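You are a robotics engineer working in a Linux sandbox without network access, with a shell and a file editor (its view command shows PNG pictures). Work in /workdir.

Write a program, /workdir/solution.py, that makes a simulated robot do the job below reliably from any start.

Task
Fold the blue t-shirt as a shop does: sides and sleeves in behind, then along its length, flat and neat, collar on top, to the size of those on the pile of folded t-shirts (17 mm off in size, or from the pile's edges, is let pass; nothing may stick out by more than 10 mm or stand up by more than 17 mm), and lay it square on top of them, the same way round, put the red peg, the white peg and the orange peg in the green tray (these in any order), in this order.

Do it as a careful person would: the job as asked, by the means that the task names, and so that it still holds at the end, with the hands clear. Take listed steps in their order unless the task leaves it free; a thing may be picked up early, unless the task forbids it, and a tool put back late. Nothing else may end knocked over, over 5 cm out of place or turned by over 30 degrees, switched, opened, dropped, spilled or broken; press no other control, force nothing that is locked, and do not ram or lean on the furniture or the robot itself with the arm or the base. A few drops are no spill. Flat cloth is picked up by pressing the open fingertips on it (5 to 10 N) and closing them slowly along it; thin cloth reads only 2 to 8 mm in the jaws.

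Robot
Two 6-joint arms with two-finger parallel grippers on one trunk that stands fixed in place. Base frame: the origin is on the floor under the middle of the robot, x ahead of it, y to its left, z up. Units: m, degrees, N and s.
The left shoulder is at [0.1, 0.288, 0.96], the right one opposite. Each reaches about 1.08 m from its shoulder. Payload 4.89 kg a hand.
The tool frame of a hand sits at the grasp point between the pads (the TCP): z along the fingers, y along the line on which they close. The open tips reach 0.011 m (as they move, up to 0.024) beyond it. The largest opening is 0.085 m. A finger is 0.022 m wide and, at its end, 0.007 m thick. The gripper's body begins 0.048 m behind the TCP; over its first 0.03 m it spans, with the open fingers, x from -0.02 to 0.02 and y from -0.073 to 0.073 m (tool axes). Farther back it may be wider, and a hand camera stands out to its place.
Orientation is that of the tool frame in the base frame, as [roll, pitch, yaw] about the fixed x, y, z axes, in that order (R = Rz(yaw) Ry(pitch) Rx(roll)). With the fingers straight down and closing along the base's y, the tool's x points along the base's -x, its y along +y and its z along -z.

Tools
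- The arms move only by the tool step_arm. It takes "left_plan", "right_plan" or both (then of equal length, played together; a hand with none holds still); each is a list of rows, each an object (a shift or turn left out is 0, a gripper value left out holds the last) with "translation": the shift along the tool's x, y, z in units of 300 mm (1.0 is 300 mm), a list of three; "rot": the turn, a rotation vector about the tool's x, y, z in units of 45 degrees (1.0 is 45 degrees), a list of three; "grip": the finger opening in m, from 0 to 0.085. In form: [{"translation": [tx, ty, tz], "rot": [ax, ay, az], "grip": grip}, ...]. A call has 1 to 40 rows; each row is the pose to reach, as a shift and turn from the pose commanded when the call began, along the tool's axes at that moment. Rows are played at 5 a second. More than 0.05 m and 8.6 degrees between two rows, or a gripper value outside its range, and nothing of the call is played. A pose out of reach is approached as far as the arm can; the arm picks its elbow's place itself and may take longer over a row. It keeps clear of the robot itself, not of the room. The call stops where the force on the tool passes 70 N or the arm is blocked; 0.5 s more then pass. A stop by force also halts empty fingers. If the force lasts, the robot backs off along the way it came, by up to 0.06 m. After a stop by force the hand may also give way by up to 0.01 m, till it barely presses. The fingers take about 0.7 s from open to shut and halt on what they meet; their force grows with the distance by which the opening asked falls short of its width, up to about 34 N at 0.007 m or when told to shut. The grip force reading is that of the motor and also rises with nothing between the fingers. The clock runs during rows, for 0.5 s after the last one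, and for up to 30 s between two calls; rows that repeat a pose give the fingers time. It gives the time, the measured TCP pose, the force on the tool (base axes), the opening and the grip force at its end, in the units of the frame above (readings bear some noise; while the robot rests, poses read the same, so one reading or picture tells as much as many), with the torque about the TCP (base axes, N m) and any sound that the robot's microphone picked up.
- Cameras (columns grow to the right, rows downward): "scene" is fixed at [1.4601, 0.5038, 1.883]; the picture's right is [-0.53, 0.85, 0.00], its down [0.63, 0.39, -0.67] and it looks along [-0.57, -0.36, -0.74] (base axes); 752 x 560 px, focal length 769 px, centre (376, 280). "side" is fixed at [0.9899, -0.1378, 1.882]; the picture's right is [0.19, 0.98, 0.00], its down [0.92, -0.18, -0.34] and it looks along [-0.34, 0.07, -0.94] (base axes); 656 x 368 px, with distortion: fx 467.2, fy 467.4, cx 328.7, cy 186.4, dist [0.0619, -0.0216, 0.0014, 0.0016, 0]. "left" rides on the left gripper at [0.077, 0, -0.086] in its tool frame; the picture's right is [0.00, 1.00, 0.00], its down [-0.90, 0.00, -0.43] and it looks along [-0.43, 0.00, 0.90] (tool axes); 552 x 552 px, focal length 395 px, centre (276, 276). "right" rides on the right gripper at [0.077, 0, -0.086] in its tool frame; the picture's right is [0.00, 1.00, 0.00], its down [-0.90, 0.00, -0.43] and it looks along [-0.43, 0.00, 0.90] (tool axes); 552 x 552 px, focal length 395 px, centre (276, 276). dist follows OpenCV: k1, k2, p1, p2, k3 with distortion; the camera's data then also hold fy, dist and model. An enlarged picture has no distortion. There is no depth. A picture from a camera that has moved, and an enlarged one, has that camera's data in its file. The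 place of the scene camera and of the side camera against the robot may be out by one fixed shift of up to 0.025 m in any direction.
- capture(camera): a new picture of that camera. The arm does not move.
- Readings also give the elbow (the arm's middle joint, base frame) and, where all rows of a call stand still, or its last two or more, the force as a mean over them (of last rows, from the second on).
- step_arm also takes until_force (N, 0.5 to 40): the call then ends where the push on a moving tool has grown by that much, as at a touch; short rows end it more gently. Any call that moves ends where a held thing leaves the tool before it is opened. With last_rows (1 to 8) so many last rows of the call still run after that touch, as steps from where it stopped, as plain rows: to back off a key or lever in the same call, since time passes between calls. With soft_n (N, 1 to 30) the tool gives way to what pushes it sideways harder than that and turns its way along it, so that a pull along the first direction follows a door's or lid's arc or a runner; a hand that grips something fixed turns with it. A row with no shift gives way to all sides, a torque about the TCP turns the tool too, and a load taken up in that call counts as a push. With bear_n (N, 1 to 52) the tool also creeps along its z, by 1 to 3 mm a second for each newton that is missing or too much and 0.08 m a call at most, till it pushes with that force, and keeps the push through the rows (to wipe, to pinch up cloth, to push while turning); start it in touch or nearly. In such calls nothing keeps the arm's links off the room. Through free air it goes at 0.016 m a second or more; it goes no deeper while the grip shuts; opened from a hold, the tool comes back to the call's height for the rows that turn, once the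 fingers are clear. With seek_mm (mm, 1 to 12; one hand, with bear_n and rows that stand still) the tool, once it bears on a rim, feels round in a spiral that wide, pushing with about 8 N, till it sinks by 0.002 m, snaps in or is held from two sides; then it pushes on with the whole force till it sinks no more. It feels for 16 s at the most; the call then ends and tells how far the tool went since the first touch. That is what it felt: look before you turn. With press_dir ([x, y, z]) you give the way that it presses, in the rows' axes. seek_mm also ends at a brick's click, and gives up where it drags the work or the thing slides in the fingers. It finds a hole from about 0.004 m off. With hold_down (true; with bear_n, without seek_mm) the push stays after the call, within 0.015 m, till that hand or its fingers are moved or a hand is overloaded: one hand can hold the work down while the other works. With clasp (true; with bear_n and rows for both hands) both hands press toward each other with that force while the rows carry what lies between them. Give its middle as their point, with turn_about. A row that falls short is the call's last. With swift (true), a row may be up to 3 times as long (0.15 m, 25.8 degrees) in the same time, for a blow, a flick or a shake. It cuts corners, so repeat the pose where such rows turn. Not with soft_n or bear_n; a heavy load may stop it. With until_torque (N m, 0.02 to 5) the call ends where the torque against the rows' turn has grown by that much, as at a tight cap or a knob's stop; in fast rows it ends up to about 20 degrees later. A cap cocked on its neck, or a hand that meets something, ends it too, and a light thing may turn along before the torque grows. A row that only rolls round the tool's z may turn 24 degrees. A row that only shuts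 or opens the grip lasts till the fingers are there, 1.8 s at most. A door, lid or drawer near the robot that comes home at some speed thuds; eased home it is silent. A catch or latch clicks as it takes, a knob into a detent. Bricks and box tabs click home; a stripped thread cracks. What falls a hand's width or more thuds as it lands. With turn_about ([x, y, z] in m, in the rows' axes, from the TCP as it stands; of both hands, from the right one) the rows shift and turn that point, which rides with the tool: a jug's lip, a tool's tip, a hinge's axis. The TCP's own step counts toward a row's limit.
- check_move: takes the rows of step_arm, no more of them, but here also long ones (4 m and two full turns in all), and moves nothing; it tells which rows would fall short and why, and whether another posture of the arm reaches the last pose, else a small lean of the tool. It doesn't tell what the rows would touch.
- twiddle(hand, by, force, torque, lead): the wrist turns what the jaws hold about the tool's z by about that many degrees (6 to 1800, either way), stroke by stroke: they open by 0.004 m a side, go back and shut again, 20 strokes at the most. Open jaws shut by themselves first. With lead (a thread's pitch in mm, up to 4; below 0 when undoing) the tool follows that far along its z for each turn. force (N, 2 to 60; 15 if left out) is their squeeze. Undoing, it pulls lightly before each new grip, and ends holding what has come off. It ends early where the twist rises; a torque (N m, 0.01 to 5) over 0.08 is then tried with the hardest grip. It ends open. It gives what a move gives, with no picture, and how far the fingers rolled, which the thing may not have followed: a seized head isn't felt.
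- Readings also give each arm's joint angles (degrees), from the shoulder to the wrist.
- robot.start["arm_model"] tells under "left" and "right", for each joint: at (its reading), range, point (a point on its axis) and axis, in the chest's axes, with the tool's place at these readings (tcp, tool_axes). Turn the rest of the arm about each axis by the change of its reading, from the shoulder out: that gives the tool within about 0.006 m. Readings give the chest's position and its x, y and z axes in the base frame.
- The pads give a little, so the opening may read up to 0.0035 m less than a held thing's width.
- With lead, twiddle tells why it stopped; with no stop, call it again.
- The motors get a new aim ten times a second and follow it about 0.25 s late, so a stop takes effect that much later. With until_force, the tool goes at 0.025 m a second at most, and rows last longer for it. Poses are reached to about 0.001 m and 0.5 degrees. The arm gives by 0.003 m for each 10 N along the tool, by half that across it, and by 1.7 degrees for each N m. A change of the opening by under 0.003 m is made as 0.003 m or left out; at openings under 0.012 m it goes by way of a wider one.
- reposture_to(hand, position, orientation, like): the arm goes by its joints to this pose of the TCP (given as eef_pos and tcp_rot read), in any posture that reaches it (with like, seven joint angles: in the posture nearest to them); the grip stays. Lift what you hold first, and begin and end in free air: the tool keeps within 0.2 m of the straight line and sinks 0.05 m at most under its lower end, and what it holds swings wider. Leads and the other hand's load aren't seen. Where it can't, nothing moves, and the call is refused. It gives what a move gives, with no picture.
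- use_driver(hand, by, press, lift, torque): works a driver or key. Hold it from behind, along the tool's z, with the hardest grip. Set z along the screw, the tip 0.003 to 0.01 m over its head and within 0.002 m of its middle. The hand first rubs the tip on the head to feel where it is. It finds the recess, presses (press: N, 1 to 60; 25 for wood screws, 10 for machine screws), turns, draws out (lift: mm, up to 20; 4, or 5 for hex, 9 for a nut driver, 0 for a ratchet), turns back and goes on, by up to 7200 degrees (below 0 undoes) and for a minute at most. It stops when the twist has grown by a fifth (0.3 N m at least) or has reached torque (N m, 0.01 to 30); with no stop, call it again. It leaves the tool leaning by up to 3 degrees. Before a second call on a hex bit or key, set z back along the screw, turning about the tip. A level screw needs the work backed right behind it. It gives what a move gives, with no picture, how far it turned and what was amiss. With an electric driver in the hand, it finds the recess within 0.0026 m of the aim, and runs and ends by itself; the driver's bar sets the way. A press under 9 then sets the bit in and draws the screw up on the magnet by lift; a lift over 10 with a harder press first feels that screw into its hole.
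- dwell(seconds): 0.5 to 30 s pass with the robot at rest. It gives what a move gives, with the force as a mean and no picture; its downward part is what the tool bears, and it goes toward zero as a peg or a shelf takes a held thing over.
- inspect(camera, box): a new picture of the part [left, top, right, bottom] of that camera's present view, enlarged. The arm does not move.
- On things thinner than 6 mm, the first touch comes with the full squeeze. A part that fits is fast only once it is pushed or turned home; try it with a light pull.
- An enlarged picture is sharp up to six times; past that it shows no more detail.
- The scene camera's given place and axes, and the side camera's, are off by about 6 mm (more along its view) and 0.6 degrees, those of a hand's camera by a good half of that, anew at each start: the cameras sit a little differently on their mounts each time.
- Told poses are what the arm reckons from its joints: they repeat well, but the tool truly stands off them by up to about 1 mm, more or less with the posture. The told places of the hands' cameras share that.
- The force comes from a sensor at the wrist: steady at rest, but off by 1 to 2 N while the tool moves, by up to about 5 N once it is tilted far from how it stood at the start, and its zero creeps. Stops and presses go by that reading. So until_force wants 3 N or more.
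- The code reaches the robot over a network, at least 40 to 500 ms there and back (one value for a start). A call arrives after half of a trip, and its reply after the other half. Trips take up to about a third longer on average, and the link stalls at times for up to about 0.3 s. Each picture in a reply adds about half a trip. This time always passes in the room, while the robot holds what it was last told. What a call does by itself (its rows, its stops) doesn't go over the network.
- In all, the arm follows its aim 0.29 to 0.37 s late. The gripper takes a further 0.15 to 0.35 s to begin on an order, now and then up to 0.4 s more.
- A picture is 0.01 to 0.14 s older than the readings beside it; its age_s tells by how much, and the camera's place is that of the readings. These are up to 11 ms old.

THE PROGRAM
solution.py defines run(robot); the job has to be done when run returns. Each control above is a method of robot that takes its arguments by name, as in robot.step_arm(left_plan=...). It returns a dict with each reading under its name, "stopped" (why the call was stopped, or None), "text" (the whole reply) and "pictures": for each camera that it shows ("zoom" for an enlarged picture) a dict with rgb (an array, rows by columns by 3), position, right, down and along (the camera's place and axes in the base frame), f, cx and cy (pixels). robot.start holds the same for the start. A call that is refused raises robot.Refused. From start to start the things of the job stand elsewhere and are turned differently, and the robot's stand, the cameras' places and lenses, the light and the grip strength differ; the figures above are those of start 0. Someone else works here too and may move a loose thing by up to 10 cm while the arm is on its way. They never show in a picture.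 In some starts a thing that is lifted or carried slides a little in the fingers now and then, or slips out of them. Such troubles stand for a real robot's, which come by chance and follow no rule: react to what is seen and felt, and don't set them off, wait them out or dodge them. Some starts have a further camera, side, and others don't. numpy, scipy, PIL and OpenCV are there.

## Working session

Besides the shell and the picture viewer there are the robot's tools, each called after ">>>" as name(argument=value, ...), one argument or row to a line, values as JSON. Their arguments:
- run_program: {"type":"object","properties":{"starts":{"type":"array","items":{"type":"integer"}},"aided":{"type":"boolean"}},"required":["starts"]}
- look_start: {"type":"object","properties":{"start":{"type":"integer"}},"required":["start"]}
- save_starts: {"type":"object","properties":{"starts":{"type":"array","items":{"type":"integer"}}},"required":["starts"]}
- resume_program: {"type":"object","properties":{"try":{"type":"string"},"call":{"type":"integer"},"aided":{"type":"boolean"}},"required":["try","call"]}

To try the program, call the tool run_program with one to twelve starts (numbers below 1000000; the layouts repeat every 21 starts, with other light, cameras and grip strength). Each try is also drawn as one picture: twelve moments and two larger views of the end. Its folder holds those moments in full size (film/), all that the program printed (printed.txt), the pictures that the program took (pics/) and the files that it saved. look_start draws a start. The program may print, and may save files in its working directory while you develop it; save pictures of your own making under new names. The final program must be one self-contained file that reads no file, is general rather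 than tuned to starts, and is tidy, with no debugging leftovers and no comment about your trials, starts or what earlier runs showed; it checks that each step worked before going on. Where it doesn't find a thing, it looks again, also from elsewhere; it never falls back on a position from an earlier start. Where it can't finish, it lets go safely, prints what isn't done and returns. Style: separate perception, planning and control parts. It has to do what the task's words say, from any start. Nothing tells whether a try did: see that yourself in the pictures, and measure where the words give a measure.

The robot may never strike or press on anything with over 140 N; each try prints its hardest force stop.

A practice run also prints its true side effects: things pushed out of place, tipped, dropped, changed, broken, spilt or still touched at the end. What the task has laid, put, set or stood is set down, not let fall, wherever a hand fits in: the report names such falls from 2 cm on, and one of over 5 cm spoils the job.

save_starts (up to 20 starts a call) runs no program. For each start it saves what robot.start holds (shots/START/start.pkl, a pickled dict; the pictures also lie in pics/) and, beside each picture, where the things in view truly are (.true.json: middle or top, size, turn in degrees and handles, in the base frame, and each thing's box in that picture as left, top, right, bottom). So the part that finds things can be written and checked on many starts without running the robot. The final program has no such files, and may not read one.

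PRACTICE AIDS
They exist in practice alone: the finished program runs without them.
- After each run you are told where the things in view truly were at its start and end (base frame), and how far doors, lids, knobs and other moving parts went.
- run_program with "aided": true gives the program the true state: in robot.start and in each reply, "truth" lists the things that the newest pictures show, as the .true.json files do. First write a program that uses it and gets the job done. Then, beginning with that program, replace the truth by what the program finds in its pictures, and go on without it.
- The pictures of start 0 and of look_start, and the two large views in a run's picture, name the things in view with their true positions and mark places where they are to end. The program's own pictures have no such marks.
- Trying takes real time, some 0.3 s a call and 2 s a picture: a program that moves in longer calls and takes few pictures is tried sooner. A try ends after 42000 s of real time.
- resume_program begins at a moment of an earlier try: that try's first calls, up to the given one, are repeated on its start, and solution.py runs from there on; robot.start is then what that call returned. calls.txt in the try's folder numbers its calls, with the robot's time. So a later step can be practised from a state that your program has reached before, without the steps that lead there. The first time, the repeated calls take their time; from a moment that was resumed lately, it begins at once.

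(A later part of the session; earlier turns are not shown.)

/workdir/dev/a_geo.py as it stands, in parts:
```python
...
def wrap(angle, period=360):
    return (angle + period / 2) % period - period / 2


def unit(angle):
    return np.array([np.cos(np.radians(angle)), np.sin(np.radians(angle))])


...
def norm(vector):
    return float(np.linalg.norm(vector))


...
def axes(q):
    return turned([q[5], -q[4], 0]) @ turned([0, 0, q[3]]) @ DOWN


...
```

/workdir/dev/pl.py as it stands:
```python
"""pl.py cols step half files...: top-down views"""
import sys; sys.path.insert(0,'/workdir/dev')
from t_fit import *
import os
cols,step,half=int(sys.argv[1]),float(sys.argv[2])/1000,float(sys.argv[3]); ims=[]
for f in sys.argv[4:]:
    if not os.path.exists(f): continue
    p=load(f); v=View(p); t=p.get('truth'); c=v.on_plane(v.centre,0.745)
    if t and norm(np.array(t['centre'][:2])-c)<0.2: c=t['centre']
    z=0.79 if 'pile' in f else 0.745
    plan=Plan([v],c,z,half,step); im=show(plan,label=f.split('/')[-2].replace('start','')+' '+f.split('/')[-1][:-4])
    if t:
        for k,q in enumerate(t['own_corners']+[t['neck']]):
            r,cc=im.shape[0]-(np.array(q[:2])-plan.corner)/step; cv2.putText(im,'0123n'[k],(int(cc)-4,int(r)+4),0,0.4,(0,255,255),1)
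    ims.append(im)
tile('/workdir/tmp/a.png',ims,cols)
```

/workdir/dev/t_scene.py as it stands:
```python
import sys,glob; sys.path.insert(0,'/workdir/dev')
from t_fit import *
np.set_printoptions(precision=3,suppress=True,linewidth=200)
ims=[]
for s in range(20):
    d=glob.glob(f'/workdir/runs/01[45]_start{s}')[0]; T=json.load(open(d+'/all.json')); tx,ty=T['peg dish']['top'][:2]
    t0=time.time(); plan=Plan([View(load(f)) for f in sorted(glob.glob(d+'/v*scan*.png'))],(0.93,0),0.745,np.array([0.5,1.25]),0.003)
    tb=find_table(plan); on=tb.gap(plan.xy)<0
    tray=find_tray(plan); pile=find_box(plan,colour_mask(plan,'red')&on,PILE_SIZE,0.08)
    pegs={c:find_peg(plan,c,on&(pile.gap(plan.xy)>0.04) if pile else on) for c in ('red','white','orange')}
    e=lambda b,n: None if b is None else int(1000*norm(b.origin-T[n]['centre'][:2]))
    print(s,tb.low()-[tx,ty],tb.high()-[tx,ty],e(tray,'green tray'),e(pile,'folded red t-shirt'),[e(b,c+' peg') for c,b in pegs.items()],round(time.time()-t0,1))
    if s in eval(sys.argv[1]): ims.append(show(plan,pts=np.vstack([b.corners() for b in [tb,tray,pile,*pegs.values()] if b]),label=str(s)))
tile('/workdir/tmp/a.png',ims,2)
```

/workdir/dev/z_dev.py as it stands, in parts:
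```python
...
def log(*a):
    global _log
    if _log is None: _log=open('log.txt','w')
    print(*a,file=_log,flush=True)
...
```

View /workdir/start0/pics/000_scene.png

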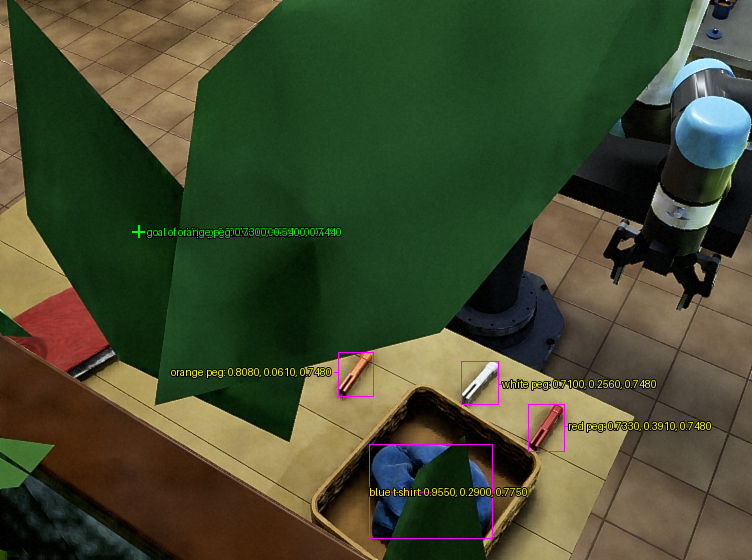

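```bash
cd /workdir; ls runs/013_start13 runs/010_start13; cat runs/013_start13/log.txt | cut -c1-260 | head -80; cat dev/t_fit.py
```

```text
runs/010_start13:
calls.txt
film
film.png
log.txt
pics
printed.txt
solution.py
v002_pile.json
v002_pile.png
v011_line1.json
v011_line1.png
v020_line2.json
v020_line2.png
v026_d2hang.json
v026_d2hang.png
v032_d2.json
v032_d2.png
v038_sidehang.json
v038_sidehang.png
v044_side.json
v044_side.png
v050_sidehang.json
v050_sidehang.png
v056_side.json
v056_side.png
v062_farhang.json
v062_farhang.png
v067_far.json
v067_far.png
v072_nearhang.json
v072_nearhang.png
v077_strip.json
v077_strip.png
v083_packhang.json
v083_packhang.png
v085_packhang2.json
v085_packhang2.png
v090_pile.json
v090_pile.png

runs/013_start13:
calls.txt
film
film.png
log.txt
pics
printed.txt
solution.py
v002_side.json
v002_side.png
v009_hang1.json
v009_hang1.png
v015_one.json
v015_one.png
v024_strip.json
v024_strip.png
v030_hemhang.json
v030_hemhang.png
v035_back.json
v035_back.png
#1 t126+2.2 3r R2 | l [ 0.5   -0.015  1.   ] [45  0  0] F[ 0.   0.3 -0.3] w0.0851 | r [ 0.78  -0.488  1.132] [-90   0  26] F[-1.8  1.1  0.1] w0.0851  
#2 PIC right side own [[0.86, -0.187, 0.742], [0.609, -0.226, 0.744], [0.72, -0.521, 0.755], [0.934, -0.487, 0.741]] neck [0.732, -0.599, 0.742] top 0.772
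open fit [ 0.738 -0.613] 92.8311459422566 -1 0.7795698924731183
hem 0.424346686334505 side 0.16832948890136618
#3 t129+3.8 6r R5 | l [ 0.828 -0.199  0.825] [ 93   1 -26] F[0.1 0.7 0.8] w0.0401 | r [ 0.831 -0.567  0.824] [-87   0   0] F[0.9 0.6 0.2] w0.0401  
#4 t133+3.8 4r R16 | l [ 0.828 -0.199  0.751] [ 93   1 -26] F[0.7 0.6 0.5] w0.0401 | r [ 0.831 -0.568  0.746] [-87   0   0] F[0.5 0.1 1. ] w0.0401  
#5 t134+0.9 1r R24 | l [ 0.827 -0.199  0.749] [ 93   1 -26] F[0.6 0.4 3.8] w0.0401 | r [ 0.831 -0.568  0.745] [-87   0   0] F[-0.2 -0.5  9.5] w0.0401  
#6 t140+5.7 1r R80 | l [ 0.827 -0.199  0.75 ] [ 93   1 -26] F[-0.1  0.8  6. ] w0.0032 | r [ 0.832 -0.568  0.747] [-87   0   0] F[-0.6 -0.4 11.9] w0.004  
#7 t142+2.3 8r R106 | l [ 0.799 -0.199  1.13 ] [90 34 -7] F[ 0.1  0.5 -0.2] w0.0029 | r [ 0.799 -0.552  1.129] [-90  30   0] F[ 0.4  1.6 -0.3] w0.0036  
#8 t144+2.4 7r R133 | l [ 0.8  -0.17  1.13] [90 34 -7] F[ 0.8 -1.2  0.1] w0.0029 | r [ 0.799 -0.581  1.128] [-90  30   0] F[0.2 3.8 0.4] w0.0036 stopped in row 7 (right hand): the force on the tool changed by as much as was asked; the commanded pose now lies o
span 0.4106779044752103
#9 PIC scene hang1 own [[0.803, -0.164, 1.117], [0.804, -0.198, 0.923], [0.766, -0.489, 0.82], [0.839, -0.493, 1.015]] neck [0.81, -0.606, 1.041] top 1.141
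#10 t147+2.1 6r R153 | l [ 0.938 -0.174  1.1  ] [ 90  48 -25] F[1.8 0.5 0.1] w0.0025 | r [ 0.975 -0.576  1.099] [-90  30   0] F[ 0.3  2.6 -0.4] w0.0036  
#11 t150+3.8 15r R188 | l [ 0.625 -0.175  0.757] [90 38  0] F[ 1.   0.  -0.2] w0.0025 | r [ 0.624 -0.575  0.756] [-90  38   0] F[ 0.   2.1 -0.1] w0.0036  
#12 t152+1.3 3r R198 | l [ 0.625 -0.175  0.76 ] [90 38  0] F[ 0.4  0.6 -0.4] w0.0283 | r [ 0.624 -0.575  0.761] [-90  38   0] F[ 0.   1.9 -0.1] w0.0276  
#13 t153+0.9 1r R204 | l [ 0.601 -0.175  0.79 ] [90 38  0] F[ 1.3  0.2 -0.4] w0.0283 | r [ 0.6   -0.576  0.791] [-90  38   0] F[-0.9  1.9 -0.9] w0.0276  
#14 t155+2.6 5r R207 | l [ 0.499 -0.017  0.999] [45  0  0] F[-0.3  0.3 -0.4] w0.0851 | r [ 0.76  -0.489  1.132] [-90   0  25] F[-0.9  0.1  0.5] w0.0851  
#15 PIC right one own [[0.637, -0.178, 0.749], [0.824, -0.196, 0.744], [0.901, -0.487, 0.741], [0.745, -0.493, 0.752]] neck [0.708, -0.604, 0.744] top 0.77
one fit [ 0.691 -0.616] 87.33103849973303 -1 0.6526946107784432
near edge [np.float64(-0.08978738384535088), np.float64(-0.09788079309843883), np.float64(-0.10087569634228241), np.float64(-0.10619793433921401)] hem 0.43105608197293904
corner [0.153 0.431] cuff [0.214 0.153]
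  pinch off left 10
#16 t159+3.6 6r R211 | l [ 0.851 -0.214  0.827] [ 97   5 -36] F[0.8 0.5 0.3] w0.0352 | r [ 0.9   -0.48   0.826] [-58   0   0] F[-0.2  0.5  0.3] w0.0352  
#17 t164+4.7 4r R226 | l [ 0.851 -0.213  0.753] [ 97   5 -36] F[0.3 1.  1.1] w0.0352 | r [ 0.9   -0.48   0.748] [-58   0   0] F[0.3 0.5 0. ] w0.0352  
#18 t164+0.9 1r R234 | l [ 0.851 -0.213  0.751] [ 97   5 -36] F[1.4 0.  4.8] w0.0352 | r [ 0.9   -0.48   0.746] [-59   0   0] F[-0.2  1.1  6. ] w0.0355  
#19 t166+1.6 1r R252 | l [ 0.851 -0.213  0.752] [ 97   5 -36] F[0.  1.  5.3] w0.0032 | r [ 0.9   -0.481  0.747] [-59   0   0] F[-1.1  0.   7.4] w0.0032  
cuff d 0.10929674821437267
hem d 0.05913780477775479
#20 t171+5.0 17r R305 | l [ 0.744 -0.21   0.763] [98 40 -2] F[ 0.9  0.7 -0.3] w0.0032 | r [ 0.694 -0.47   0.763] [-127   40   -2] F[-0.2  1.5 -0.2] w0.0029  
#21 t172+1.3 3r R318 | l [ 0.744 -0.21   0.767] [98 40 -2] F[ 0.8  0.3 -0.1] w0.0279 | r [ 0.694 -0.47   0.767] [-127   40   -2] F[-0.6  2.1 -1.2] w0.0279  
#22 t174+1.7 1r R329 | l [ 0.719 -0.209  0.796] [98 40 -2] F[0.2 0.7 0. ] w0.0279 | r [ 0.668 -0.469  0.797] [-127   40   -2] F[ 0.1  2.3 -0.4] w0.0279  
#23 t176+1.9 5r R331 | l [ 0.5   -0.016  1.   ] [45  1  0] F[-0.1  0.4 -1. ] w0.0851 | r [ 0.721 -0.484  1.113] [-90   0  25] F[-0.9  1.5 -0.3] w0.0851  
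#24 PIC right strip own [[0.64, -0.175, 0.747], [0.749, -0.189, 0.751], [0.682, -0.474, 0.755], [0.754, -0.491, 0.745]] neck [0.715, -0.599, 0.742] top 0.795
strip fit [ 0.698 -0.595] 89.77278488976758 0.785
  length 0.4178010313300384 edges [[0.0858163137884829, 0.09251535213769244, 0.09213987971298349, 0.09244267006922902, 0.09155492109793868], [-0.08177602331519754, -0.08548499309728091, -0.09314007801654646, -0.09399118446139679, -0.08638308425438998]]
#25 t179+3.1 6r R334 | l [ 0.631 -0.19   0.826] [ 0 14  0] F[ 0.4  0.6 -0.2] w0.0401 | r [ 0.763 -0.194  0.827] [  0 -14   0] F[0.2 0.1 0. ] w0.0401  
#26 t183+3.8 4r R343 | l [ 0.631 -0.19   0.751] [ 0 14  0] F[0.2 0.5 0.1] w0.0401 | r [ 0.763 -0.194  0.752] [  0 -14   0] F[ 0.1 -0.5 -0.2] w0.0401  
#27 t184+0.9 1r R350 | l [ 0.632 -0.191  0.747] [ 0 14  0] F[0.5 0.5 2.9] w0.0401 | r [ 0.763 -0.194  0.749] [ -1 -14   0] F[-0.2  0.7  5.1] w0.0401  
#28 t186+1.9 1r R369 | l [ 0.632 -0.191  0.749] [ 0 14  0] F[0.7 0.1 5.7] w0.0044 | r [ 0.764 -0.194  0.75 ] [  0 -14   0] F[0.8 0.8 7.2] w0.0036  
#29 t189+3.1 8r R400 | l [ 0.635 -0.192  0.91 ] [ 0 14  0] F[ 0.2  0.2 -0.6] w0.0044 | r [ 0.765 -0.191  0.91 ] [  0 -14   0] F[ 0.7  0.  -0.4] w0.0036  
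#30 PIC scene hemhang own [[0.644, -0.19, 0.913], [0.756, -0.191, 0.927], [0.678, -0.389, 0.754], [0.75, -0.408, 0.745]] neck [0.709, -0.515, 0.742] top 0.933
#31 t192+3.0 10r R432 | l [ 0.634 -0.371  0.771] [ 0 25 -1] F[1.1 0.5 0. ] w0.0044 | r [ 0.764 -0.369  0.771] [ -1 -14  35] F[-2.   1.6  0.9] w0.0032  
#32 t193+1.3 3r R446 | l [ 0.634 -0.372  0.776] [ 0 25 -1] F[0.9 0.4 0. ] w0.0283 | r [ 0.764 -0.369  0.774] [ -1 -14  35] F[-1.9  1.1  0.3] w0.0279  
#33 t194+0.9 1r R453 | l [ 0.618 -0.371  0.804] [ 0 25 -1] F[ 0.4  0.8 -0.8] w0.0279 | r [ 0.773 -0.392  0.804] [ -1 -14  35] F[-2.   1.5  0.1] w0.0283  
#34 t197+2.8 6r R466 | l [ 0.501 -0.018  0.999] [45  0  0] F[0.  0.1 0. ] w0.0847 | r [ 0.699 -0.403  1.012] [-90   0  26] F[-2.1  1.   0.4] w0.0851  
#35 PIC right back own [[0.644, -0.407, 0.762], [0.77, -0.399, 0.767], [0.677, -0.393, 0.751], [0.75, -0.409, 0.745]] neck [0.709, -0.515, 0.742] top 0.791
back fit [ 0.699 -0.48 ] 91.111320469786 0.7132352941176471
  length 0.22777046549341937 edges [[0.09304780464814581, 0.09442756472407046, 0.09755752909100178, 0.0974470359698119, 0.09233639743243977], [-0.07880424796954147, -0.09749985742447351, -0.09667696626070277, -0.0954300812359519, -0.0937930853640467]]
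import sys,json,time
exec(open('/workdir/dev/a_geo.py').read()); exec(open('/workdir/dev/b_see.py').read()); exec(open('/workdir/dev/b2_things.py').read())
def load(f):
    p=json.load(open(f[:-4]+'.json')); p['rgb']=cv2.imread(f)[...,::-1].copy(); return p
def show(plan,lines=(),label='',pts=()):
    o=plan.rgb.astype('f4'); o=np.clip(255*(o/np.percentile(o.max(-1),90)*0.85)**0.85,0,255).astype('u1')[...,::-1].copy()
    o[~plan.seen]//=2
    for L,c in lines:
        for p in L:
            r,cc=(p-plan.corner)/plan.step; cv2.circle(o,(int(round(cc)),int(round(r))),0,c,-1)
    for p in pts:
        r,cc=(np.array(p[:2])-plan.corner)/plan.step; cv2.drawMarker(o,(int(round(cc)),int(round(r))),(0,0,255),0,7,1)
    o=o[::-1,::-1].copy(); cv2.putText(o,label,(3,13),0,0.42,(0,0,0),3);cv2.putText(o,label,(3,13),0,0.42,(0,255,255),1); return o
def tile(out,ims,cols):
    H=max(i.shape[0] for i in ims);W=max(i.shape[1] for i in ims)
    ims=[cv2.copyMakeBorder(i,0,H-i.shape[0],0,W-i.shape[1],0) for i in ims]
    while len(ims)%cols: ims.append(np.zeros_like(ims[0]))
    cv2.imwrite(out,np.vstack([np.hstack(ims[r:r+cols]) for r in range(0,len(ims),cols)]))
if __name__=='__main__':
    ims=[]
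    for f in sys.argv[2:]:
        p=load(f); plan=Plan([View(p)],p['truth']['centre'],0.745); m=shirt_mask(plan); t=time.time()
        model=globals()[sys.argv[1]+'_model'](); fr,s=fit_outline(plan,m,model)
        print(f,fr.origin,fr.angle,fr.side,s,time.time()-t)
        ims.append(show(plan,[(fr.place(model[:,:2]),(255,255,255))],f'{f.split("/")[-2]} {s:.2f}'))
    tile('/workdir/tmp/a.png',ims,3)
```

```bash
cd /workdir; python dev/pl.py 3 1.6 0.34 runs/010_start13/v011_line1.png runs/010_start13/v020_line2.png runs/010_start13/v032_d2.png runs/010_start13/v044_side.png runs/010_start13/v056_side.png runs/010_start13/v077_strip.png runs/013_start13/v015_one.png runs/013_start13/v024_strip.png runs/013_start13/v035_back.png; cp tmp/a.png tmp/b.png; python dev/t_scene.py "(0,4,11,13,6,16)"
```

```text
0 [-0.103 -0.274] [0.593 1.052] 2 11 [2, 4, 1] 0.4
1 [-0.096 -0.512] [0.595 1.048] 6 15 [5, 4, None] 0.4
2 [-0.097  0.065] [0.584 1.054] 5 None [2, 3, None] 0.3
3 [-0.097 -0.278] [0.596 1.051] 5 15 [5, 4, 6] 0.4
4 [-0.102 -0.276] [0.592 1.047] 6 18 [3, 6, 0] 0.4
5 [-0.096 -0.274] [0.604 1.049] 8 15 [3, 2, 7] 0.4
6 [-0.102 -0.274] [0.588 1.052] 5 7 [2, 4, 1] 0.4
7 [-0.103 -0.269] [0.596 1.047] 3 11 [4, 4, 5] 0.4
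8 [-0.105 -0.274] [0.586 1.058] 4 2 [8, 7, 4] 0.4
9 [-0.102 -0.276] [0.586 1.044] 3 11 [9, 9, 10] 0.4
10 [-0.102 -0.273] [0.588 1.05 ] 1 5 [5, 5, 3] 0.4
11 [-0.103 -0.276] [0.596 1.052] 5 16 [2, 5, 4] 0.4
12 [-0.102 -0.266] [0.588 1.052] 0 6 [3, 2, 3] 0.4
13 [-0.102 -0.278] [0.604 1.044] 5 11 [8, 0, 4] 0.4
14 [-0.099 -0.512] [0.592 1.054] 4 12 [1, 3, 1] 0.4
15 [-0.102 -0.274] [0.595 1.055] 2 6 [5, 4, 8] 0.4
16 [-0.096 -0.462] [0.592 1.056] 5 13 [6, 5, 4] 0.4
17 [-0.099 -0.27 ] [0.588 1.054] 2 10 [5, 3, 6] 0.4
18 [-0.102 -0.279] [0.595 1.055] 4 13 [6, 8, 6] 0.4
19 [-0.093 -0.462] [0.595 1.05 ] 8 13 [3, 2, 8] 0.4
```

View /workdir/tmp/b.png

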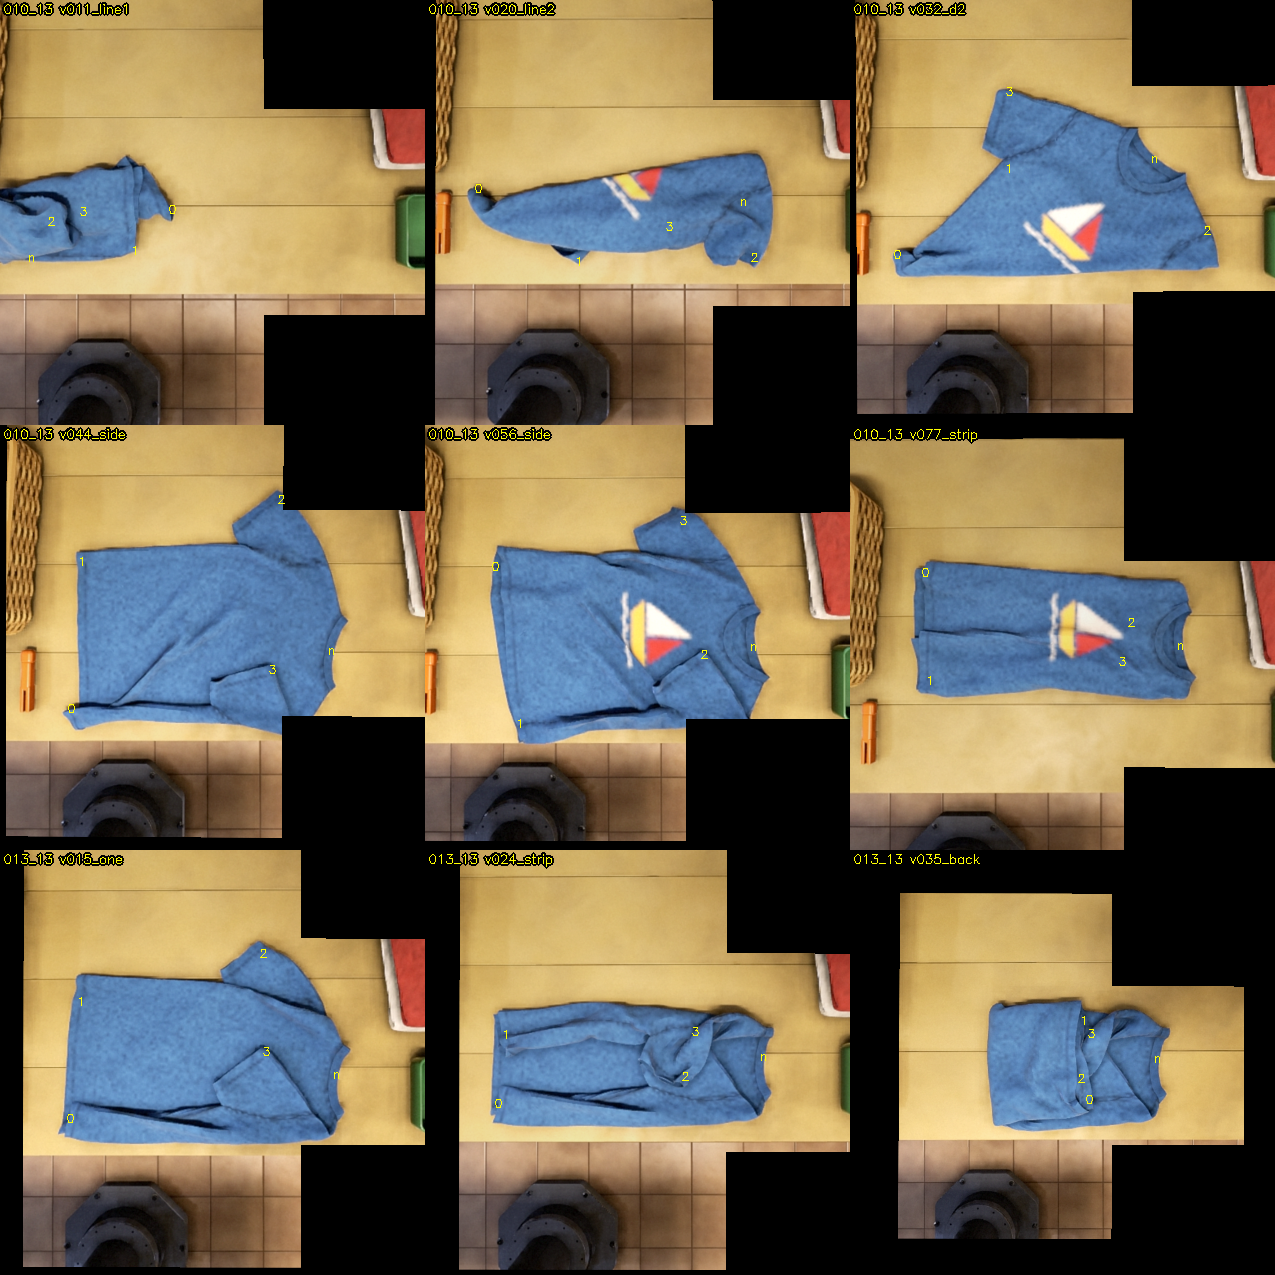

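View /workdir/tmp/a.png

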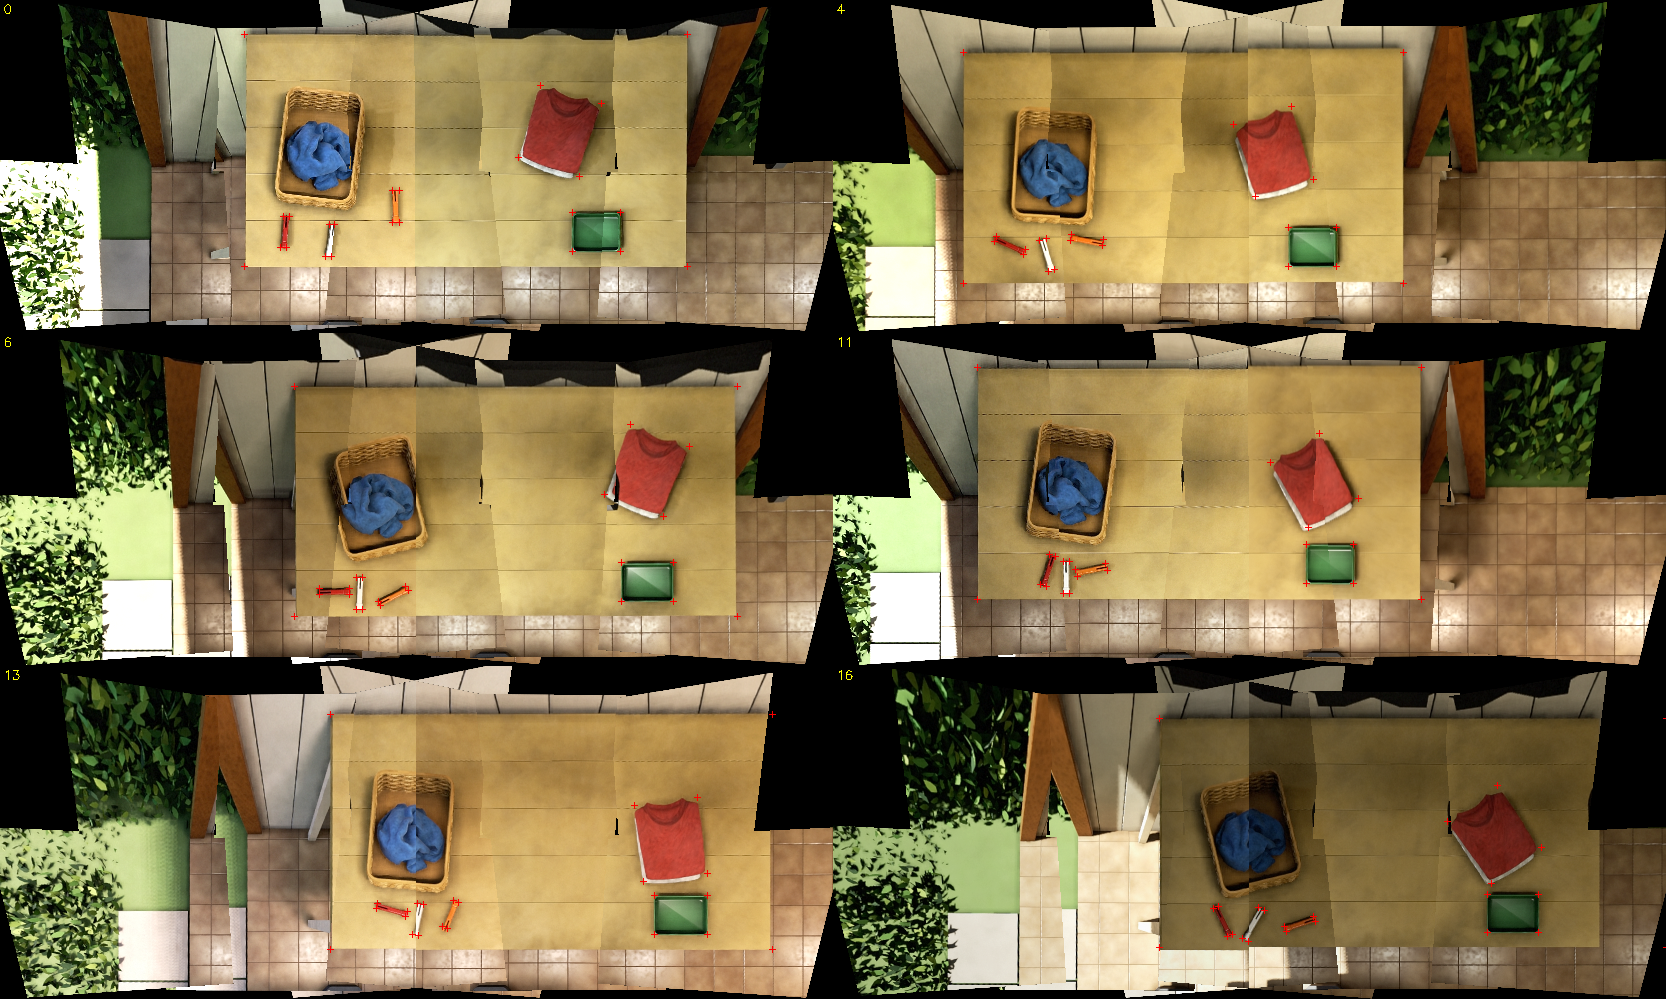

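```bash
cd /workdir; mkdir -p dev/old2 && cp dev/*.py dev/old2/ && mkdir -p src && cp dev/a_geo.py src/a_geo.py
cat > src/b_see.py <<'EOF'


# ---------------------------------------------------------------------------
# Perception: pictures and outlines
# ---------------------------------------------------------------------------

WOOD_TINT = np.array([0.22, -0.65])


class View:
    """A hand camera's picture with its place in the base frame."""

    def __init__(self, picture, gains=1.0):
        self.rgb = np.clip(picture["rgb"] * gains, 0, 255).astype(np.uint8)
        self.place = np.array(picture["position"])
        self.axes = np.array([picture["right"], picture["down"], picture["along"]])
        self.focal = picture["f"]
        self.centre = np.array([picture["cx"], picture["cy"]])

    def project(self, points):
        local = (np.asarray(points) - self.place) @ self.axes.T
        return self.centre + self.focal * local[..., :2] / np.maximum(local[..., 2:], 1e-6)

    def pixels(self):
        return np.dstack(np.indices(self.rgb.shape[:2])[::-1])

    def rays(self, pixels):
        flat = (np.asarray(pixels, float) - self.centre) / self.focal
        return np.concatenate([flat, np.ones_like(flat[..., :1])], -1) @ self.axes

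    def on_plane(self, pixels, z):
        rays = self.rays(pixels)
        return (self.place + rays * (z - self.place[2]) / rays[..., 2:])[..., :2]

    def clear(self):
        """The pixels that the open fingers leave free."""
        across, down = np.moveaxis((self.pixels() - self.centre) / self.focal, -1, 0)
        return ~((np.abs(across) > 0.3) & (down > 0.12)) & (down < 0.66)


class Plan:
    """Views redrawn from above on a level plane; rows run along x, columns along y."""

    def __init__(self, views, centre, z, half=0.36, step=0.002):
        self.z, self.step = z, step
        self.corner = np.asarray(centre[:2]) - half
        shape = tuple((2 * np.ones(2) * half / step).astype(int))
        self.xy = self.corner + step * np.moveaxis(np.indices(shape), 0, -1)
        self.rgb, nearest = np.zeros(shape + (3,), np.uint8), np.full(shape, np.inf)
        for view in views:
            pixels = view.project(np.dstack([self.xy, np.full(shape, z)])).clip(-9, 9999).astype(np.float32)
            seen = cv2.remap(view.clear().astype(np.uint8), pixels, None, cv2.INTER_NEAREST) > 0
            distance = np.where(seen, np.linalg.norm(self.xy - view.place[:2], axis=-1), np.inf)
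            better = distance < nearest
            self.rgb[better] = cv2.remap(view.rgb, pixels, None, cv2.INTER_LINEAR,
                                         borderMode=cv2.BORDER_REPLICATE)[better]
            nearest[better] = distance[better]
        self.seen = np.isfinite(nearest)

    def sample(self, layer, points):
        cells = (np.asarray(points) - self.corner) / self.step
        return ndimage.map_coordinates(layer.astype(np.float32), np.moveaxis(cells, -1, 0), order=1, mode="nearest")

    def distance(self, mask):
        """Signed distance from the mask's outline, positive outside."""
        outside, inside = ndimage.distance_transform_edt(~mask), ndimage.distance_transform_edt(mask)
        return self.step * np.where(mask, 0.5 - inside, outside - 0.5)

    def area(self, mask):
        return mask.sum() * self.step ** 2

    def tidied(self, mask, operation, radius):
        width = 2 * max(1, round(radius / self.step)) + 1
        disc = cv2.getStructuringElement(cv2.MORPH_ELLIPSE, (width, width))
        return cv2.morphologyEx(mask.astype(np.uint8), operation, disc) > 0


def channels(rgb):
    return np.moveaxis(cv2.GaussianBlur(rgb, (0, 0), 0.7).astype(np.float32), -1, 0)


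def tints(rgb):
    """Redness and blueness against green, measured from those of wood, and the brightness; all logarithms."""
    red, green, blue = np.log(channels(rgb) + 2)
    return red - green - WOOD_TINT[0], blue - green - WOOD_TINT[1], green


def white_balance(pictures):
    """The gains that give the table top its usual tint in the pictures of one camera."""
    samples = np.vstack([np.dstack(tints(picture["rgb"])[:2])[::4, ::4].reshape(-1, 2) for picture in pictures])
    cast = np.zeros(2)
    for width in (0.2, 0.15, 0.12, 0.1, 0.08, 0.08, 0.08):
        weights = np.exp(-np.sum(((samples - cast) / width) ** 2, axis=1)) + 1e-12
        cast = weights @ samples / weights.sum()
    return np.exp([-cast[0], 0, -cast[1]])


def largest(mask):
    labels, count = ndimage.label(mask)
    if count == 0:
        return mask
    return labels == 1 + np.argmax(np.bincount(labels.ravel())[1:])


def is_blue(rgb):
    red, green, blue = channels(rgb)
    return (blue > 1.25 * red + 4) & (blue > 1.03 * green + 2)


def colour_mask(plan, colour):
    redness, blueness, light = tints(plan.rgb)
    wood = plan.seen & (np.hypot(redness, blueness) < 0.15)
    light = light - np.median(light[wood] if wood.any() else light)
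    return plan.seen & {
        "wood": (np.hypot(redness / 0.2, blueness / 0.2) < 1) & (light > -1.2),
        "wicker": (redness - blueness > 0.13) | (light < -0.9),
        "red": (redness > 0.55) & (blueness > -0.3),
        "green": (redness < -0.3) & (blueness < 0.5),
        "orange": (redness > 0.22) & (blueness < -0.2) & (redness - blueness > 0.65) & (light > -1),
        "white": (blueness > 0.3) & (np.abs(redness + 0.18) < 0.2) & (light > -0.1)}[colour]


class Frame:
    """Axes on the table: an origin, the heading of `down`, and the side to which `across` points."""

    def __init__(self, origin, angle, side=1):
        self.origin, self.angle, self.side = np.asarray(origin[:2], float), angle, side
        self.down, self.across = unit(angle), side * unit(angle + 90)

    def place(self, points):
        return self.origin + np.asarray(points) @ np.array([self.across, self.down])

    def local(self, points):
        return (np.asarray(points) - self.origin) @ np.array([self.across, self.down]).T


class Box(Frame):
    """A rectangle lying level: its middle, the heading of its length, and [width, length]."""

    def __init__(self, centre, angle, size):
        super().__init__(centre, angle)
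        self.size = np.asarray(size, float)

    @classmethod
    def around(cls, points):
        centre, size, angle = cv2.minAreaRect(np.float32(points) * 1000)
        angle += 90 * (size[1] > size[0])
        return cls(np.array(centre) / 1000, wrap(angle, 180), np.sort(size) / 1000)

    def moved(self, centre, angle=None):
        return Box(centre, self.angle if angle is None else angle, self.size)

    def corners(self):
        return self.place(np.array([[1, -1], [1, 1], [-1, 1], [-1, -1]]) * self.size / 2)

    def gap(self, points):
        """How far points lie outside; negative inside."""
        beyond = np.abs(self.local(points)) - self.size / 2
        return np.linalg.norm(np.maximum(beyond, 0), axis=-1) + np.minimum(beyond.max(-1), 0)

    def low(self):
        return self.corners().min(0)

    def high(self):
        return self.corners().max(0)


def outline(corners, side=1, spacing=0.006):
    """Points along a line of corners, with their outward normals; side -1 mirrors them."""
    points, normals = [], []
    for start, end in zip(np.array(corners[:-1]), np.array(corners[1:])):
        count = max(1, round(norm(end - start) / spacing))
        along = (end - start) / norm(end - start)
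        points += [start + (end - start) * (k + 0.5) / count for k in range(count)]
        normals += [(along[1], -along[0])] * count
    return np.hstack([points, normals]) * [side, 1, side, 1]


def mirrored(half):
    return np.vstack([outline(half), outline(half, -1)])


def fit_outline(plan, mask, model, sides=(1,), angles=range(0, 360, 4)):
    """The frame in which the model outline best follows the mask's, and the share of it that does."""
    coarse = cv2.GaussianBlur(mask.astype(np.float32), (0, 0), 2)[::2, ::2]
    step, middle = 2 * plan.step, model[:, :2].mean(0)
    radius = int((np.linalg.norm(model[:, :2] - middle, axis=1).max() + 0.008) / step) + 2
    best = (-np.inf, None)
    for side in sides:
        for angle in angles:
            frame = Frame((0, 0), angle, side)
            kernel = np.zeros((2 * radius + 1,) * 2, np.float32)
            for sign in (1, -1):
                cells = frame.place(model[:, :2] - middle - sign * 0.008 * model[:, 2:]) / step
                np.add.at(kernel, tuple(np.round(cells).astype(int).T + radius), sign)
            score = cv2.filter2D(coarse, -1, kernel, borderType=cv2.BORDER_CONSTANT)
            cell = np.array(np.unravel_index(np.argmax(score), score.shape))
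            if score.max() > best[0]:
                best = (score.max(), Frame(plan.corner + step * cell - frame.place(middle), angle, side))
    frame, distance = best[1], plan.distance(mask)

    def adjusted(change):
        return Frame(frame.origin + change[:2], frame.angle + 300 * change[2], frame.side)

    def misses(change):
        return plan.sample(distance, adjusted(change - 1).place(model[:, :2]))

    change = optimize.least_squares(misses, np.ones(3), loss="cauchy", f_scale=0.004, x_scale=0.01, diff_step=5e-4).x
    return adjusted(change - 1), float(np.mean(np.abs(misses(change)) < 0.008))


# ---------------------------------------------------------------------------
# Perception: the table and the rigid things on it
# ---------------------------------------------------------------------------

PEG_SIZE, PEG_HEIGHT = (0.019, 0.096), 0.016
TRAY_SIZE, TRAY_HEIGHT = (0.11, 0.15), 0.035
PILE_SIZE, PILE_HEIGHT = (0.189, 0.229), 0.042
BASKET_SIZE, BASKET_HEIGHT = (0.24, 0.29), 0.07


def find_table(plan):
    """The table top, whose edges run along x and y."""
    wood = colour_mask(plan, "wood") - 0.5 * plan.seen
    spans = [slice(None), slice(None)]
    for axis in (1, 0, 1, 0):
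        sums = np.r_[0, np.cumsum(np.moveaxis(wood, axis, 0)[:, spans[1 - axis]].sum(1))]
        end = np.argmax(sums - np.minimum.accumulate(sums))
        spans[axis] = slice(np.argmin(sums[:end + 1]), end)
    low, high = (plan.corner + plan.step * (np.array([getattr(span, end) for span in spans]) - 0.5)
                 for end in ("start", "stop"))
    return Box((low + high) / 2, 90, high - low)


def find_box(plan, mask, size, slack):
    """The patch of the mask that is nearest to a rectangle of that size, and how far off it is in slacks."""
    labels, _ = ndimage.label(ndimage.binary_fill_holes(mask))
    best = (None, 1.0)
    for label in 1 + np.flatnonzero(np.bincount(labels.ravel())[1:] * plan.step ** 2 > 0.3 * np.prod(size)):
        box = Box.around(plan.xy[labels == label])
        miss = norm((box.size - size) / slack)
        if miss < best[1]:
            best = (box, miss)
    return best


def find_tray(plan, allowed):
    return find_box(plan, plan.tidied(colour_mask(plan, "green") & allowed, cv2.MORPH_CLOSE, 0.005), TRAY_SIZE, 0.04)


def find_peg(plan, allowed, colour):
    mask = plan.tidied(colour_mask(plan, colour) & allowed, cv2.MORPH_CLOSE, 0.004)
    return find_box(plan, plan.tidied(mask, cv2.MORPH_OPEN, 0.002), PEG_SIZE, np.array([0.016, 0.03]))


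def fit_box(plan, mask, half, size, angles):
    if plan.area(mask) < 0.3 * np.prod(size):
        return None, 1.0
    frame, share = fit_outline(plan, mask, mirrored(half), angles=angles)
    return (Box(frame.place([0, size[1] / 2]), wrap(frame.angle), size), 1 - share) if share > 0.5 else (None, 1.0)


def folded_half(length=PILE_SIZE[1], width=PILE_SIZE[0]):
    """Half the outline of a folded t-shirt, from its neck."""
    return [(0, 0.015), (0.055, 0), (width / 2, 0.018), (width / 2, length), (0, length)]


def find_pile(plan, allowed):
    """The top t-shirt of the pile; the box's `down` points away from its collar."""
    mask = ndimage.binary_fill_holes(largest(colour_mask(plan, "red") & allowed))
    return fit_box(plan, mask, folded_half(), PILE_SIZE, range(0, 360, 4))


def find_basket(plan, allowed):
    mask = plan.tidied((colour_mask(plan, "wicker") | is_blue(plan.rgb)) & allowed, cv2.MORPH_CLOSE, 0.008)
    mask = largest(plan.tidied(ndimage.binary_fill_holes(mask), cv2.MORPH_OPEN, 0.02))
    width, length = BASKET_SIZE
    half = [(0, 0), (width / 2 - 0.01, 0), (width / 2, 0.01), (width / 2, length - 0.01), (width / 2 - 0.01, length),
            (0, length)]
    return fit_box(plan, mask, half, BASKET_SIZE, range(-88, 92, 4))
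EOF
cat > dev/tl.py <<'EOF'
import sys,json,time,glob,os
for _f in sorted(glob.glob('/workdir/src/[a-c]*.py')): exec(compile(open(_f).read(),_f,'exec'))
np.set_printoptions(precision=3,suppress=True,linewidth=200)
def load(f):
    p=json.load(open(f[:-4]+'.json')); p['rgb']=cv2.imread(f)[...,::-1].copy(); return p
def show(plan,lines=(),label='',pts=()):
    o=plan.rgb.astype('f4'); o=np.clip(255*(o/max(1,np.percentile(o.max(-1),90))*0.85)**0.85,0,255).astype('u1')[...,::-1].copy()
    o[~plan.seen]//=2
    for L,c in lines:
        for p in L:
            r,cc=(p-plan.corner)/plan.step; cv2.circle(o,(int(round(cc)),int(round(r))),0,c,-1)
    for p in pts:
        r,cc=(np.array(p[:2])-plan.corner)/plan.step; cv2.drawMarker(o,(int(round(cc)),int(round(r))),(0,0,255),0,7,1)
    o=o[::-1,::-1].copy(); cv2.putText(o,label,(3,13),0,0.42,(0,0,0),3);cv2.putText(o,label,(3,13),0,0.42,(0,255,255),1); return o
def tile(out,ims,cols):
    H=max(i.shape[0] for i in ims);W=max(i.shape[1] for i in ims)
    ims=[cv2.copyMakeBorder(i,0,H-i.shape[0],0,W-i.shape[1],0) for i in ims]
    while len(ims)%cols: ims.append(np.zeros_like(ims[0]))
    cv2.imwrite(out,np.vstack([np.hstack(ims[r:r+cols]) for r in range(0,len(ims),cols)]))
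EOF
cat > dev/t_scene.py <<'EOF'
exec(open('/workdir/dev/tl.py').read())
ims=[]
def search(views,tb,z,finder,*args,step=0.003,half=0.45):
    res=[]
    for v in views:
        plan=Plan([v],v.on_plane(v.centre,z),z,half,step); res.append(finder(plan,tb.gap(plan.xy)<0,*args))
    return min(res,key=lambda r:r[1])
for s in range(20):
    d=glob.glob(f'/workdir/runs/01[45]_start{s}')[0]; T=json.load(open(d+'/all.json')); tx,ty=T['peg dish']['top'][:2]
    t0=time.time(); P={h:[load(f) for f in sorted(glob.glob(d+f'/v*scan?{h}.png'))] for h in 'lr'}; G={h:white_balance(P[h]) for h in P}
    views=[View(p,G[h]) for h in P for p in P[h]]
    plan=Plan(views,(0.93,0),0.74,np.array([0.5,1.25]),0.003); tb=find_table(plan)
    R={'green tray':search(views,tb,0.77,find_tray),'folded red t-shirt':search(views,tb,0.778,find_pile),'wicker basket':search(views,tb,0.805,find_basket)}
    for c in ('red','white','orange'): R[c+' peg']=search(views,tb,0.752,find_peg,c,step=0.002)
    R2={'folded red t-shirt':search([View(load(glob.glob(d+'/v*pile.png')[0]),G['r'])],tb,0.778,find_pile,step=0.002,half=0.3),'wicker basket':search([View(load(glob.glob(d+'/v*basket.png')[0]),G['l'])],tb,0.805,find_basket,step=0.002,half=0.3)}
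    def e(n,b,m):
        if b is None: return None
        t=T[n]; return f"{1000*norm(b.origin-t['centre'][:2]):.0f}/{wrap(b.angle-t.get('yaw',t.get('yaw_deg',0))+(90 if 'fold' in n else 0),360 if 'fold' in n else 90):.0f}/{m:.1f}"
    print(s,np.log(G['l'])[::2].round(2),np.log(G['r'])[::2].round(2),((np.r_[tb.low(),tb.high()]-[tx-.1,ty-.275,tx+.6,ty+1.05])*1000).round(),*[e(n,*r) for n,r in R.items()],'|',*[e(n,*r) for n,r in R2.items()],round(time.time()-t0,1))
    if s in eval(sys.argv[1]): ims.append(show(plan,pts=np.vstack([b.corners() for b in [tb]+[r[0] for r in R.values()] if b]),label=str(s)))
tile('/workdir/tmp/a.png',ims,2)
EOF
python -c "
import json; T=json.load(open('runs/014_start0/all.json'))
for k,v in T.items(): print(k,v)"; python dev/t_scene.py "(1,2,14,16)"
```

```text
blue t-shirt {'name': 'blue t-shirt', 'centre': [0.955, 0.29, 0.775], 'corners': [[0.916, 0.187, 0.748], [1.046, 0.243, 0.748], [0.973, 0.386, 0.782], [0.857, 0.296, 0.752]], 'top_z': 0.837, 'own_corners': [[1.0, 0.264, 0.747], [0.935, 0.277, 0.747], [0.867, 0.279, 0.747], [1.024, 0.32, 0.747]], 'lies_open': 0.2, 'neck': [0.902, 0.311, 0.768]}
red peg {'name': 'red peg', 'centre': [0.733, 0.391, 0.748], 'size': [0.096, 0.019, 0.016], 'yaw': -5.0, 'tilt': 0, 'foot_top_z': [0.74, 0.756]}
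peg dish {'name': 'peg dish', 'top': [0.73, -0.54, 0.744], 'size': [0.144, 0.104], 'yaw': -90.0}
white peg {'name': 'white peg', 'centre': [0.71, 0.256, 0.748], 'size': [0.096, 0.019, 0.016], 'yaw': -8.0, 'tilt': 0, 'foot_top_z': [0.74, 0.756]}
orange peg {'name': 'orange peg', 'centre': [0.808, 0.061, 0.748], 'size': [0.096, 0.019, 0.016], 'yaw': 2.0, 'tilt': 0, 'foot_top_z': [0.74, 0.756]}
folded red t-shirt {'name': 'folded red t-shirt', 'centre': [1.025, -0.428, 0.771], 'size': [0.189, 0.229, 0.021], 'yaw': -107.0, 'tilt': 0, 'foot_top_z': [0.761, 0.782]}
folded white t-shirt {'name': 'folded white t-shirt', 'centre': [1.024, -0.423, 0.75], 'size': [0.189, 0.229, 0.021], 'yaw': -110.0, 'tilt': 0, 'foot_top_z': [0.738, 0.762]}
wicker basket {'name': 'wicker basket', 'centre': [0.955, 0.284, 0.775], 'size': [0.29, 0.24, 0.07], 'yaw': -7.0, 'tilt': 0, 'foot_top_z': [0.74, 0.81]}
green tray {'name': 'green tray', 'centre': [0.73, -0.54, 0.757], 'size': [0.15, 0.11, 0.035], 'yaw': -90.0, 'tilt': 0, 'foot_top_z': [0.74, 0.775]}
0 [ 0.06 -0.12] [ 0.1  -0.12] [-3. -1.  2.  2.] 4/0/0.0 3/-3/0.5 21/0/0.5 3/2/0.1 4/2/0.1 4/-0/0.0 | 14/-2/0.5 8/0/0.4 2.3
1 [ 0.06 -0.1 ] [ 0.06 -0.04] [   4. -236.    0.   -2.] 4/0/0.2 None 542/-20/0.4 5/1/0.1 5/-1/0.1 4/-0/0.2 | 27/89/0.5 None 2.5
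2 [-0.05  0.06] [-0.08  0.13] [  3. 322.  -7.   4.] None None 333/20/0.5 2/2/0.1 2/1/0.1 2/1/0.1 | None 31/2/0.4 2.1
3 [ 0.07 -0.14] [ 0.12 -0.14] [  3. -23.  -2.   1.] 3/0/0.1 30/88/0.5 18/-0/0.5 2/-2/0.1 4/-2/0.0 6/-1/0.1 | 30/89/0.4 2/2/0.3 2.2
4 [0.01 0.07] [0.04 0.02] [-2. -1. -2.  0.] 7/0/0.1 11/4/0.5 204/5/0.4 3/-1/0.1 5/1/0.1 3/-0/0.1 | None 7/1/0.4 2.5
5 [ 0.02 -0.05] [-0.   -0.02] [   4. -287.   10.   -1.] 6/0/0.0 None 850/3/0.5 8/-1/0.0 3/-2/0.2 6/1/0.1 | None 3/-0/0.4 2.5
6 [-0.01 -0.01] [ 0.05 -0.05] [  -2. -287.   -5.    2.] 2/0/0.1 None 88/-5/0.5 11/-0/0.1 4/1/0.1 7/-1/0.1 | 37/-88/0.5 2/-0/0.3 2.5
7 [ 0.03 -0.04] [-0.  0.] [-3.  3.  2. -3.] 2/0/0.0 None 914/-10/0.4 4/-0/0.1 5/-1/0.0 4/-1/0.1 | None 5/-1/0.2 2.7
8 [-0.09  0.07] [-0.07  0.06] [  -2. -287.   -8.   11.] 5/0/0.1 24/88/0.4 None 8/2/0.0 7/0/0.0 11/-2/0.1 | 29/89/0.4 9/-2/0.4 2.8
9 [0.02 0.01] [-0.06  0.1 ] [-2. -1. -8. -2.] 3/0/0.1 7/-3/0.5 32/1/0.5 10/-1/0.1 10/-2/0.1 11/1/0.1 | None 6/2/0.2 2.5
10 [ 0.07 -0.14] [ 0.02 -0.1 ] [-2. -2. -8.  3.] 2/0/0.1 26/89/0.4 16/1/0.5 7/1/0.0 7/-1/0.0 6/0/0.1 | 29/89/0.4 5/0/0.3 2.4
11 [ 0.04 -0.05] [ 0.01 -0.01] [-3. -4.  4.  6.] 6/0/0.0 None None 3/-0/0.0 5/0/0.1 4/0/0.1 | None 7/1/0.3 2.6
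12 [ 0.07 -0.13] [ 0.07 -0.11] [  -2. -236.   -5.    2.] 2/0/0.1 None None 5/1/0.1 3/-1/0.0 6/1/0.1 | None 2/0/0.4 2.4
13 [ 0.04 -0.13] [ 0.   -0.07] [  -5. -187.   12.   -6.] 3/0/0.0 7/4/0.4 495/2/0.3 2/-1/0.0 11/-2/0.1 3/1/0.1 | 2/-2/0.4 None 2.3
14 [ 0.01 -0.  ] [ 0.09 -0.02] [   1. -236.   -2.    4.] 4/0/0.2 None 203/-3/0.4 6/-1/0.2 3/-1/0.0 5/1/0.1 | 31/-88/0.5 167/1/0.4 2.4
15 [ 0.04 -0.04] [0.04 0.02] [-2. -1.  0.  5.] 3/0/0.1 13/-2/0.5 163/7/0.4 3/-0/0.1 3/-1/0.0 4/-0/0.0 | 31/88/0.4 None 2.3
16 [0.02 0.  ] [0.01 0.04] [   4. -187.    0.    6.] 4/0/0.1 32/90/0.5 54/-0/0.5 7/1/0.1 2/-1/0.0 7/0/0.1 | 32/89/0.4 36/1/0.4 2.2
17 [ 0.11 -0.13] [ 0.09 -0.06] [ 1.  3. -5.  6.] 2/0/0.1 None 810/-12/0.4 4/-0/0.1 2/-1/0.0 2/0/0.1 | None 1/-2/0.4 2.1
18 [ 0.01 -0.04] [ 0.03 -0.02] [-5. -4. -8.  5.] 2/0/0.0 None 7/3/0.4 7/-1/0.1 8/-1/0.0 2/-3/0.1 | None 6/2/0.1 2.2
19 [ 0.07 -0.13] [ 0.1  -0.11] [ 4. -4.  4.  0.] 6/0/0.1 None 515/-8/0.4 6/1/0.1 4/1/0.0 9/-1/0.2 | 28/88/0.4 None 2.2
```

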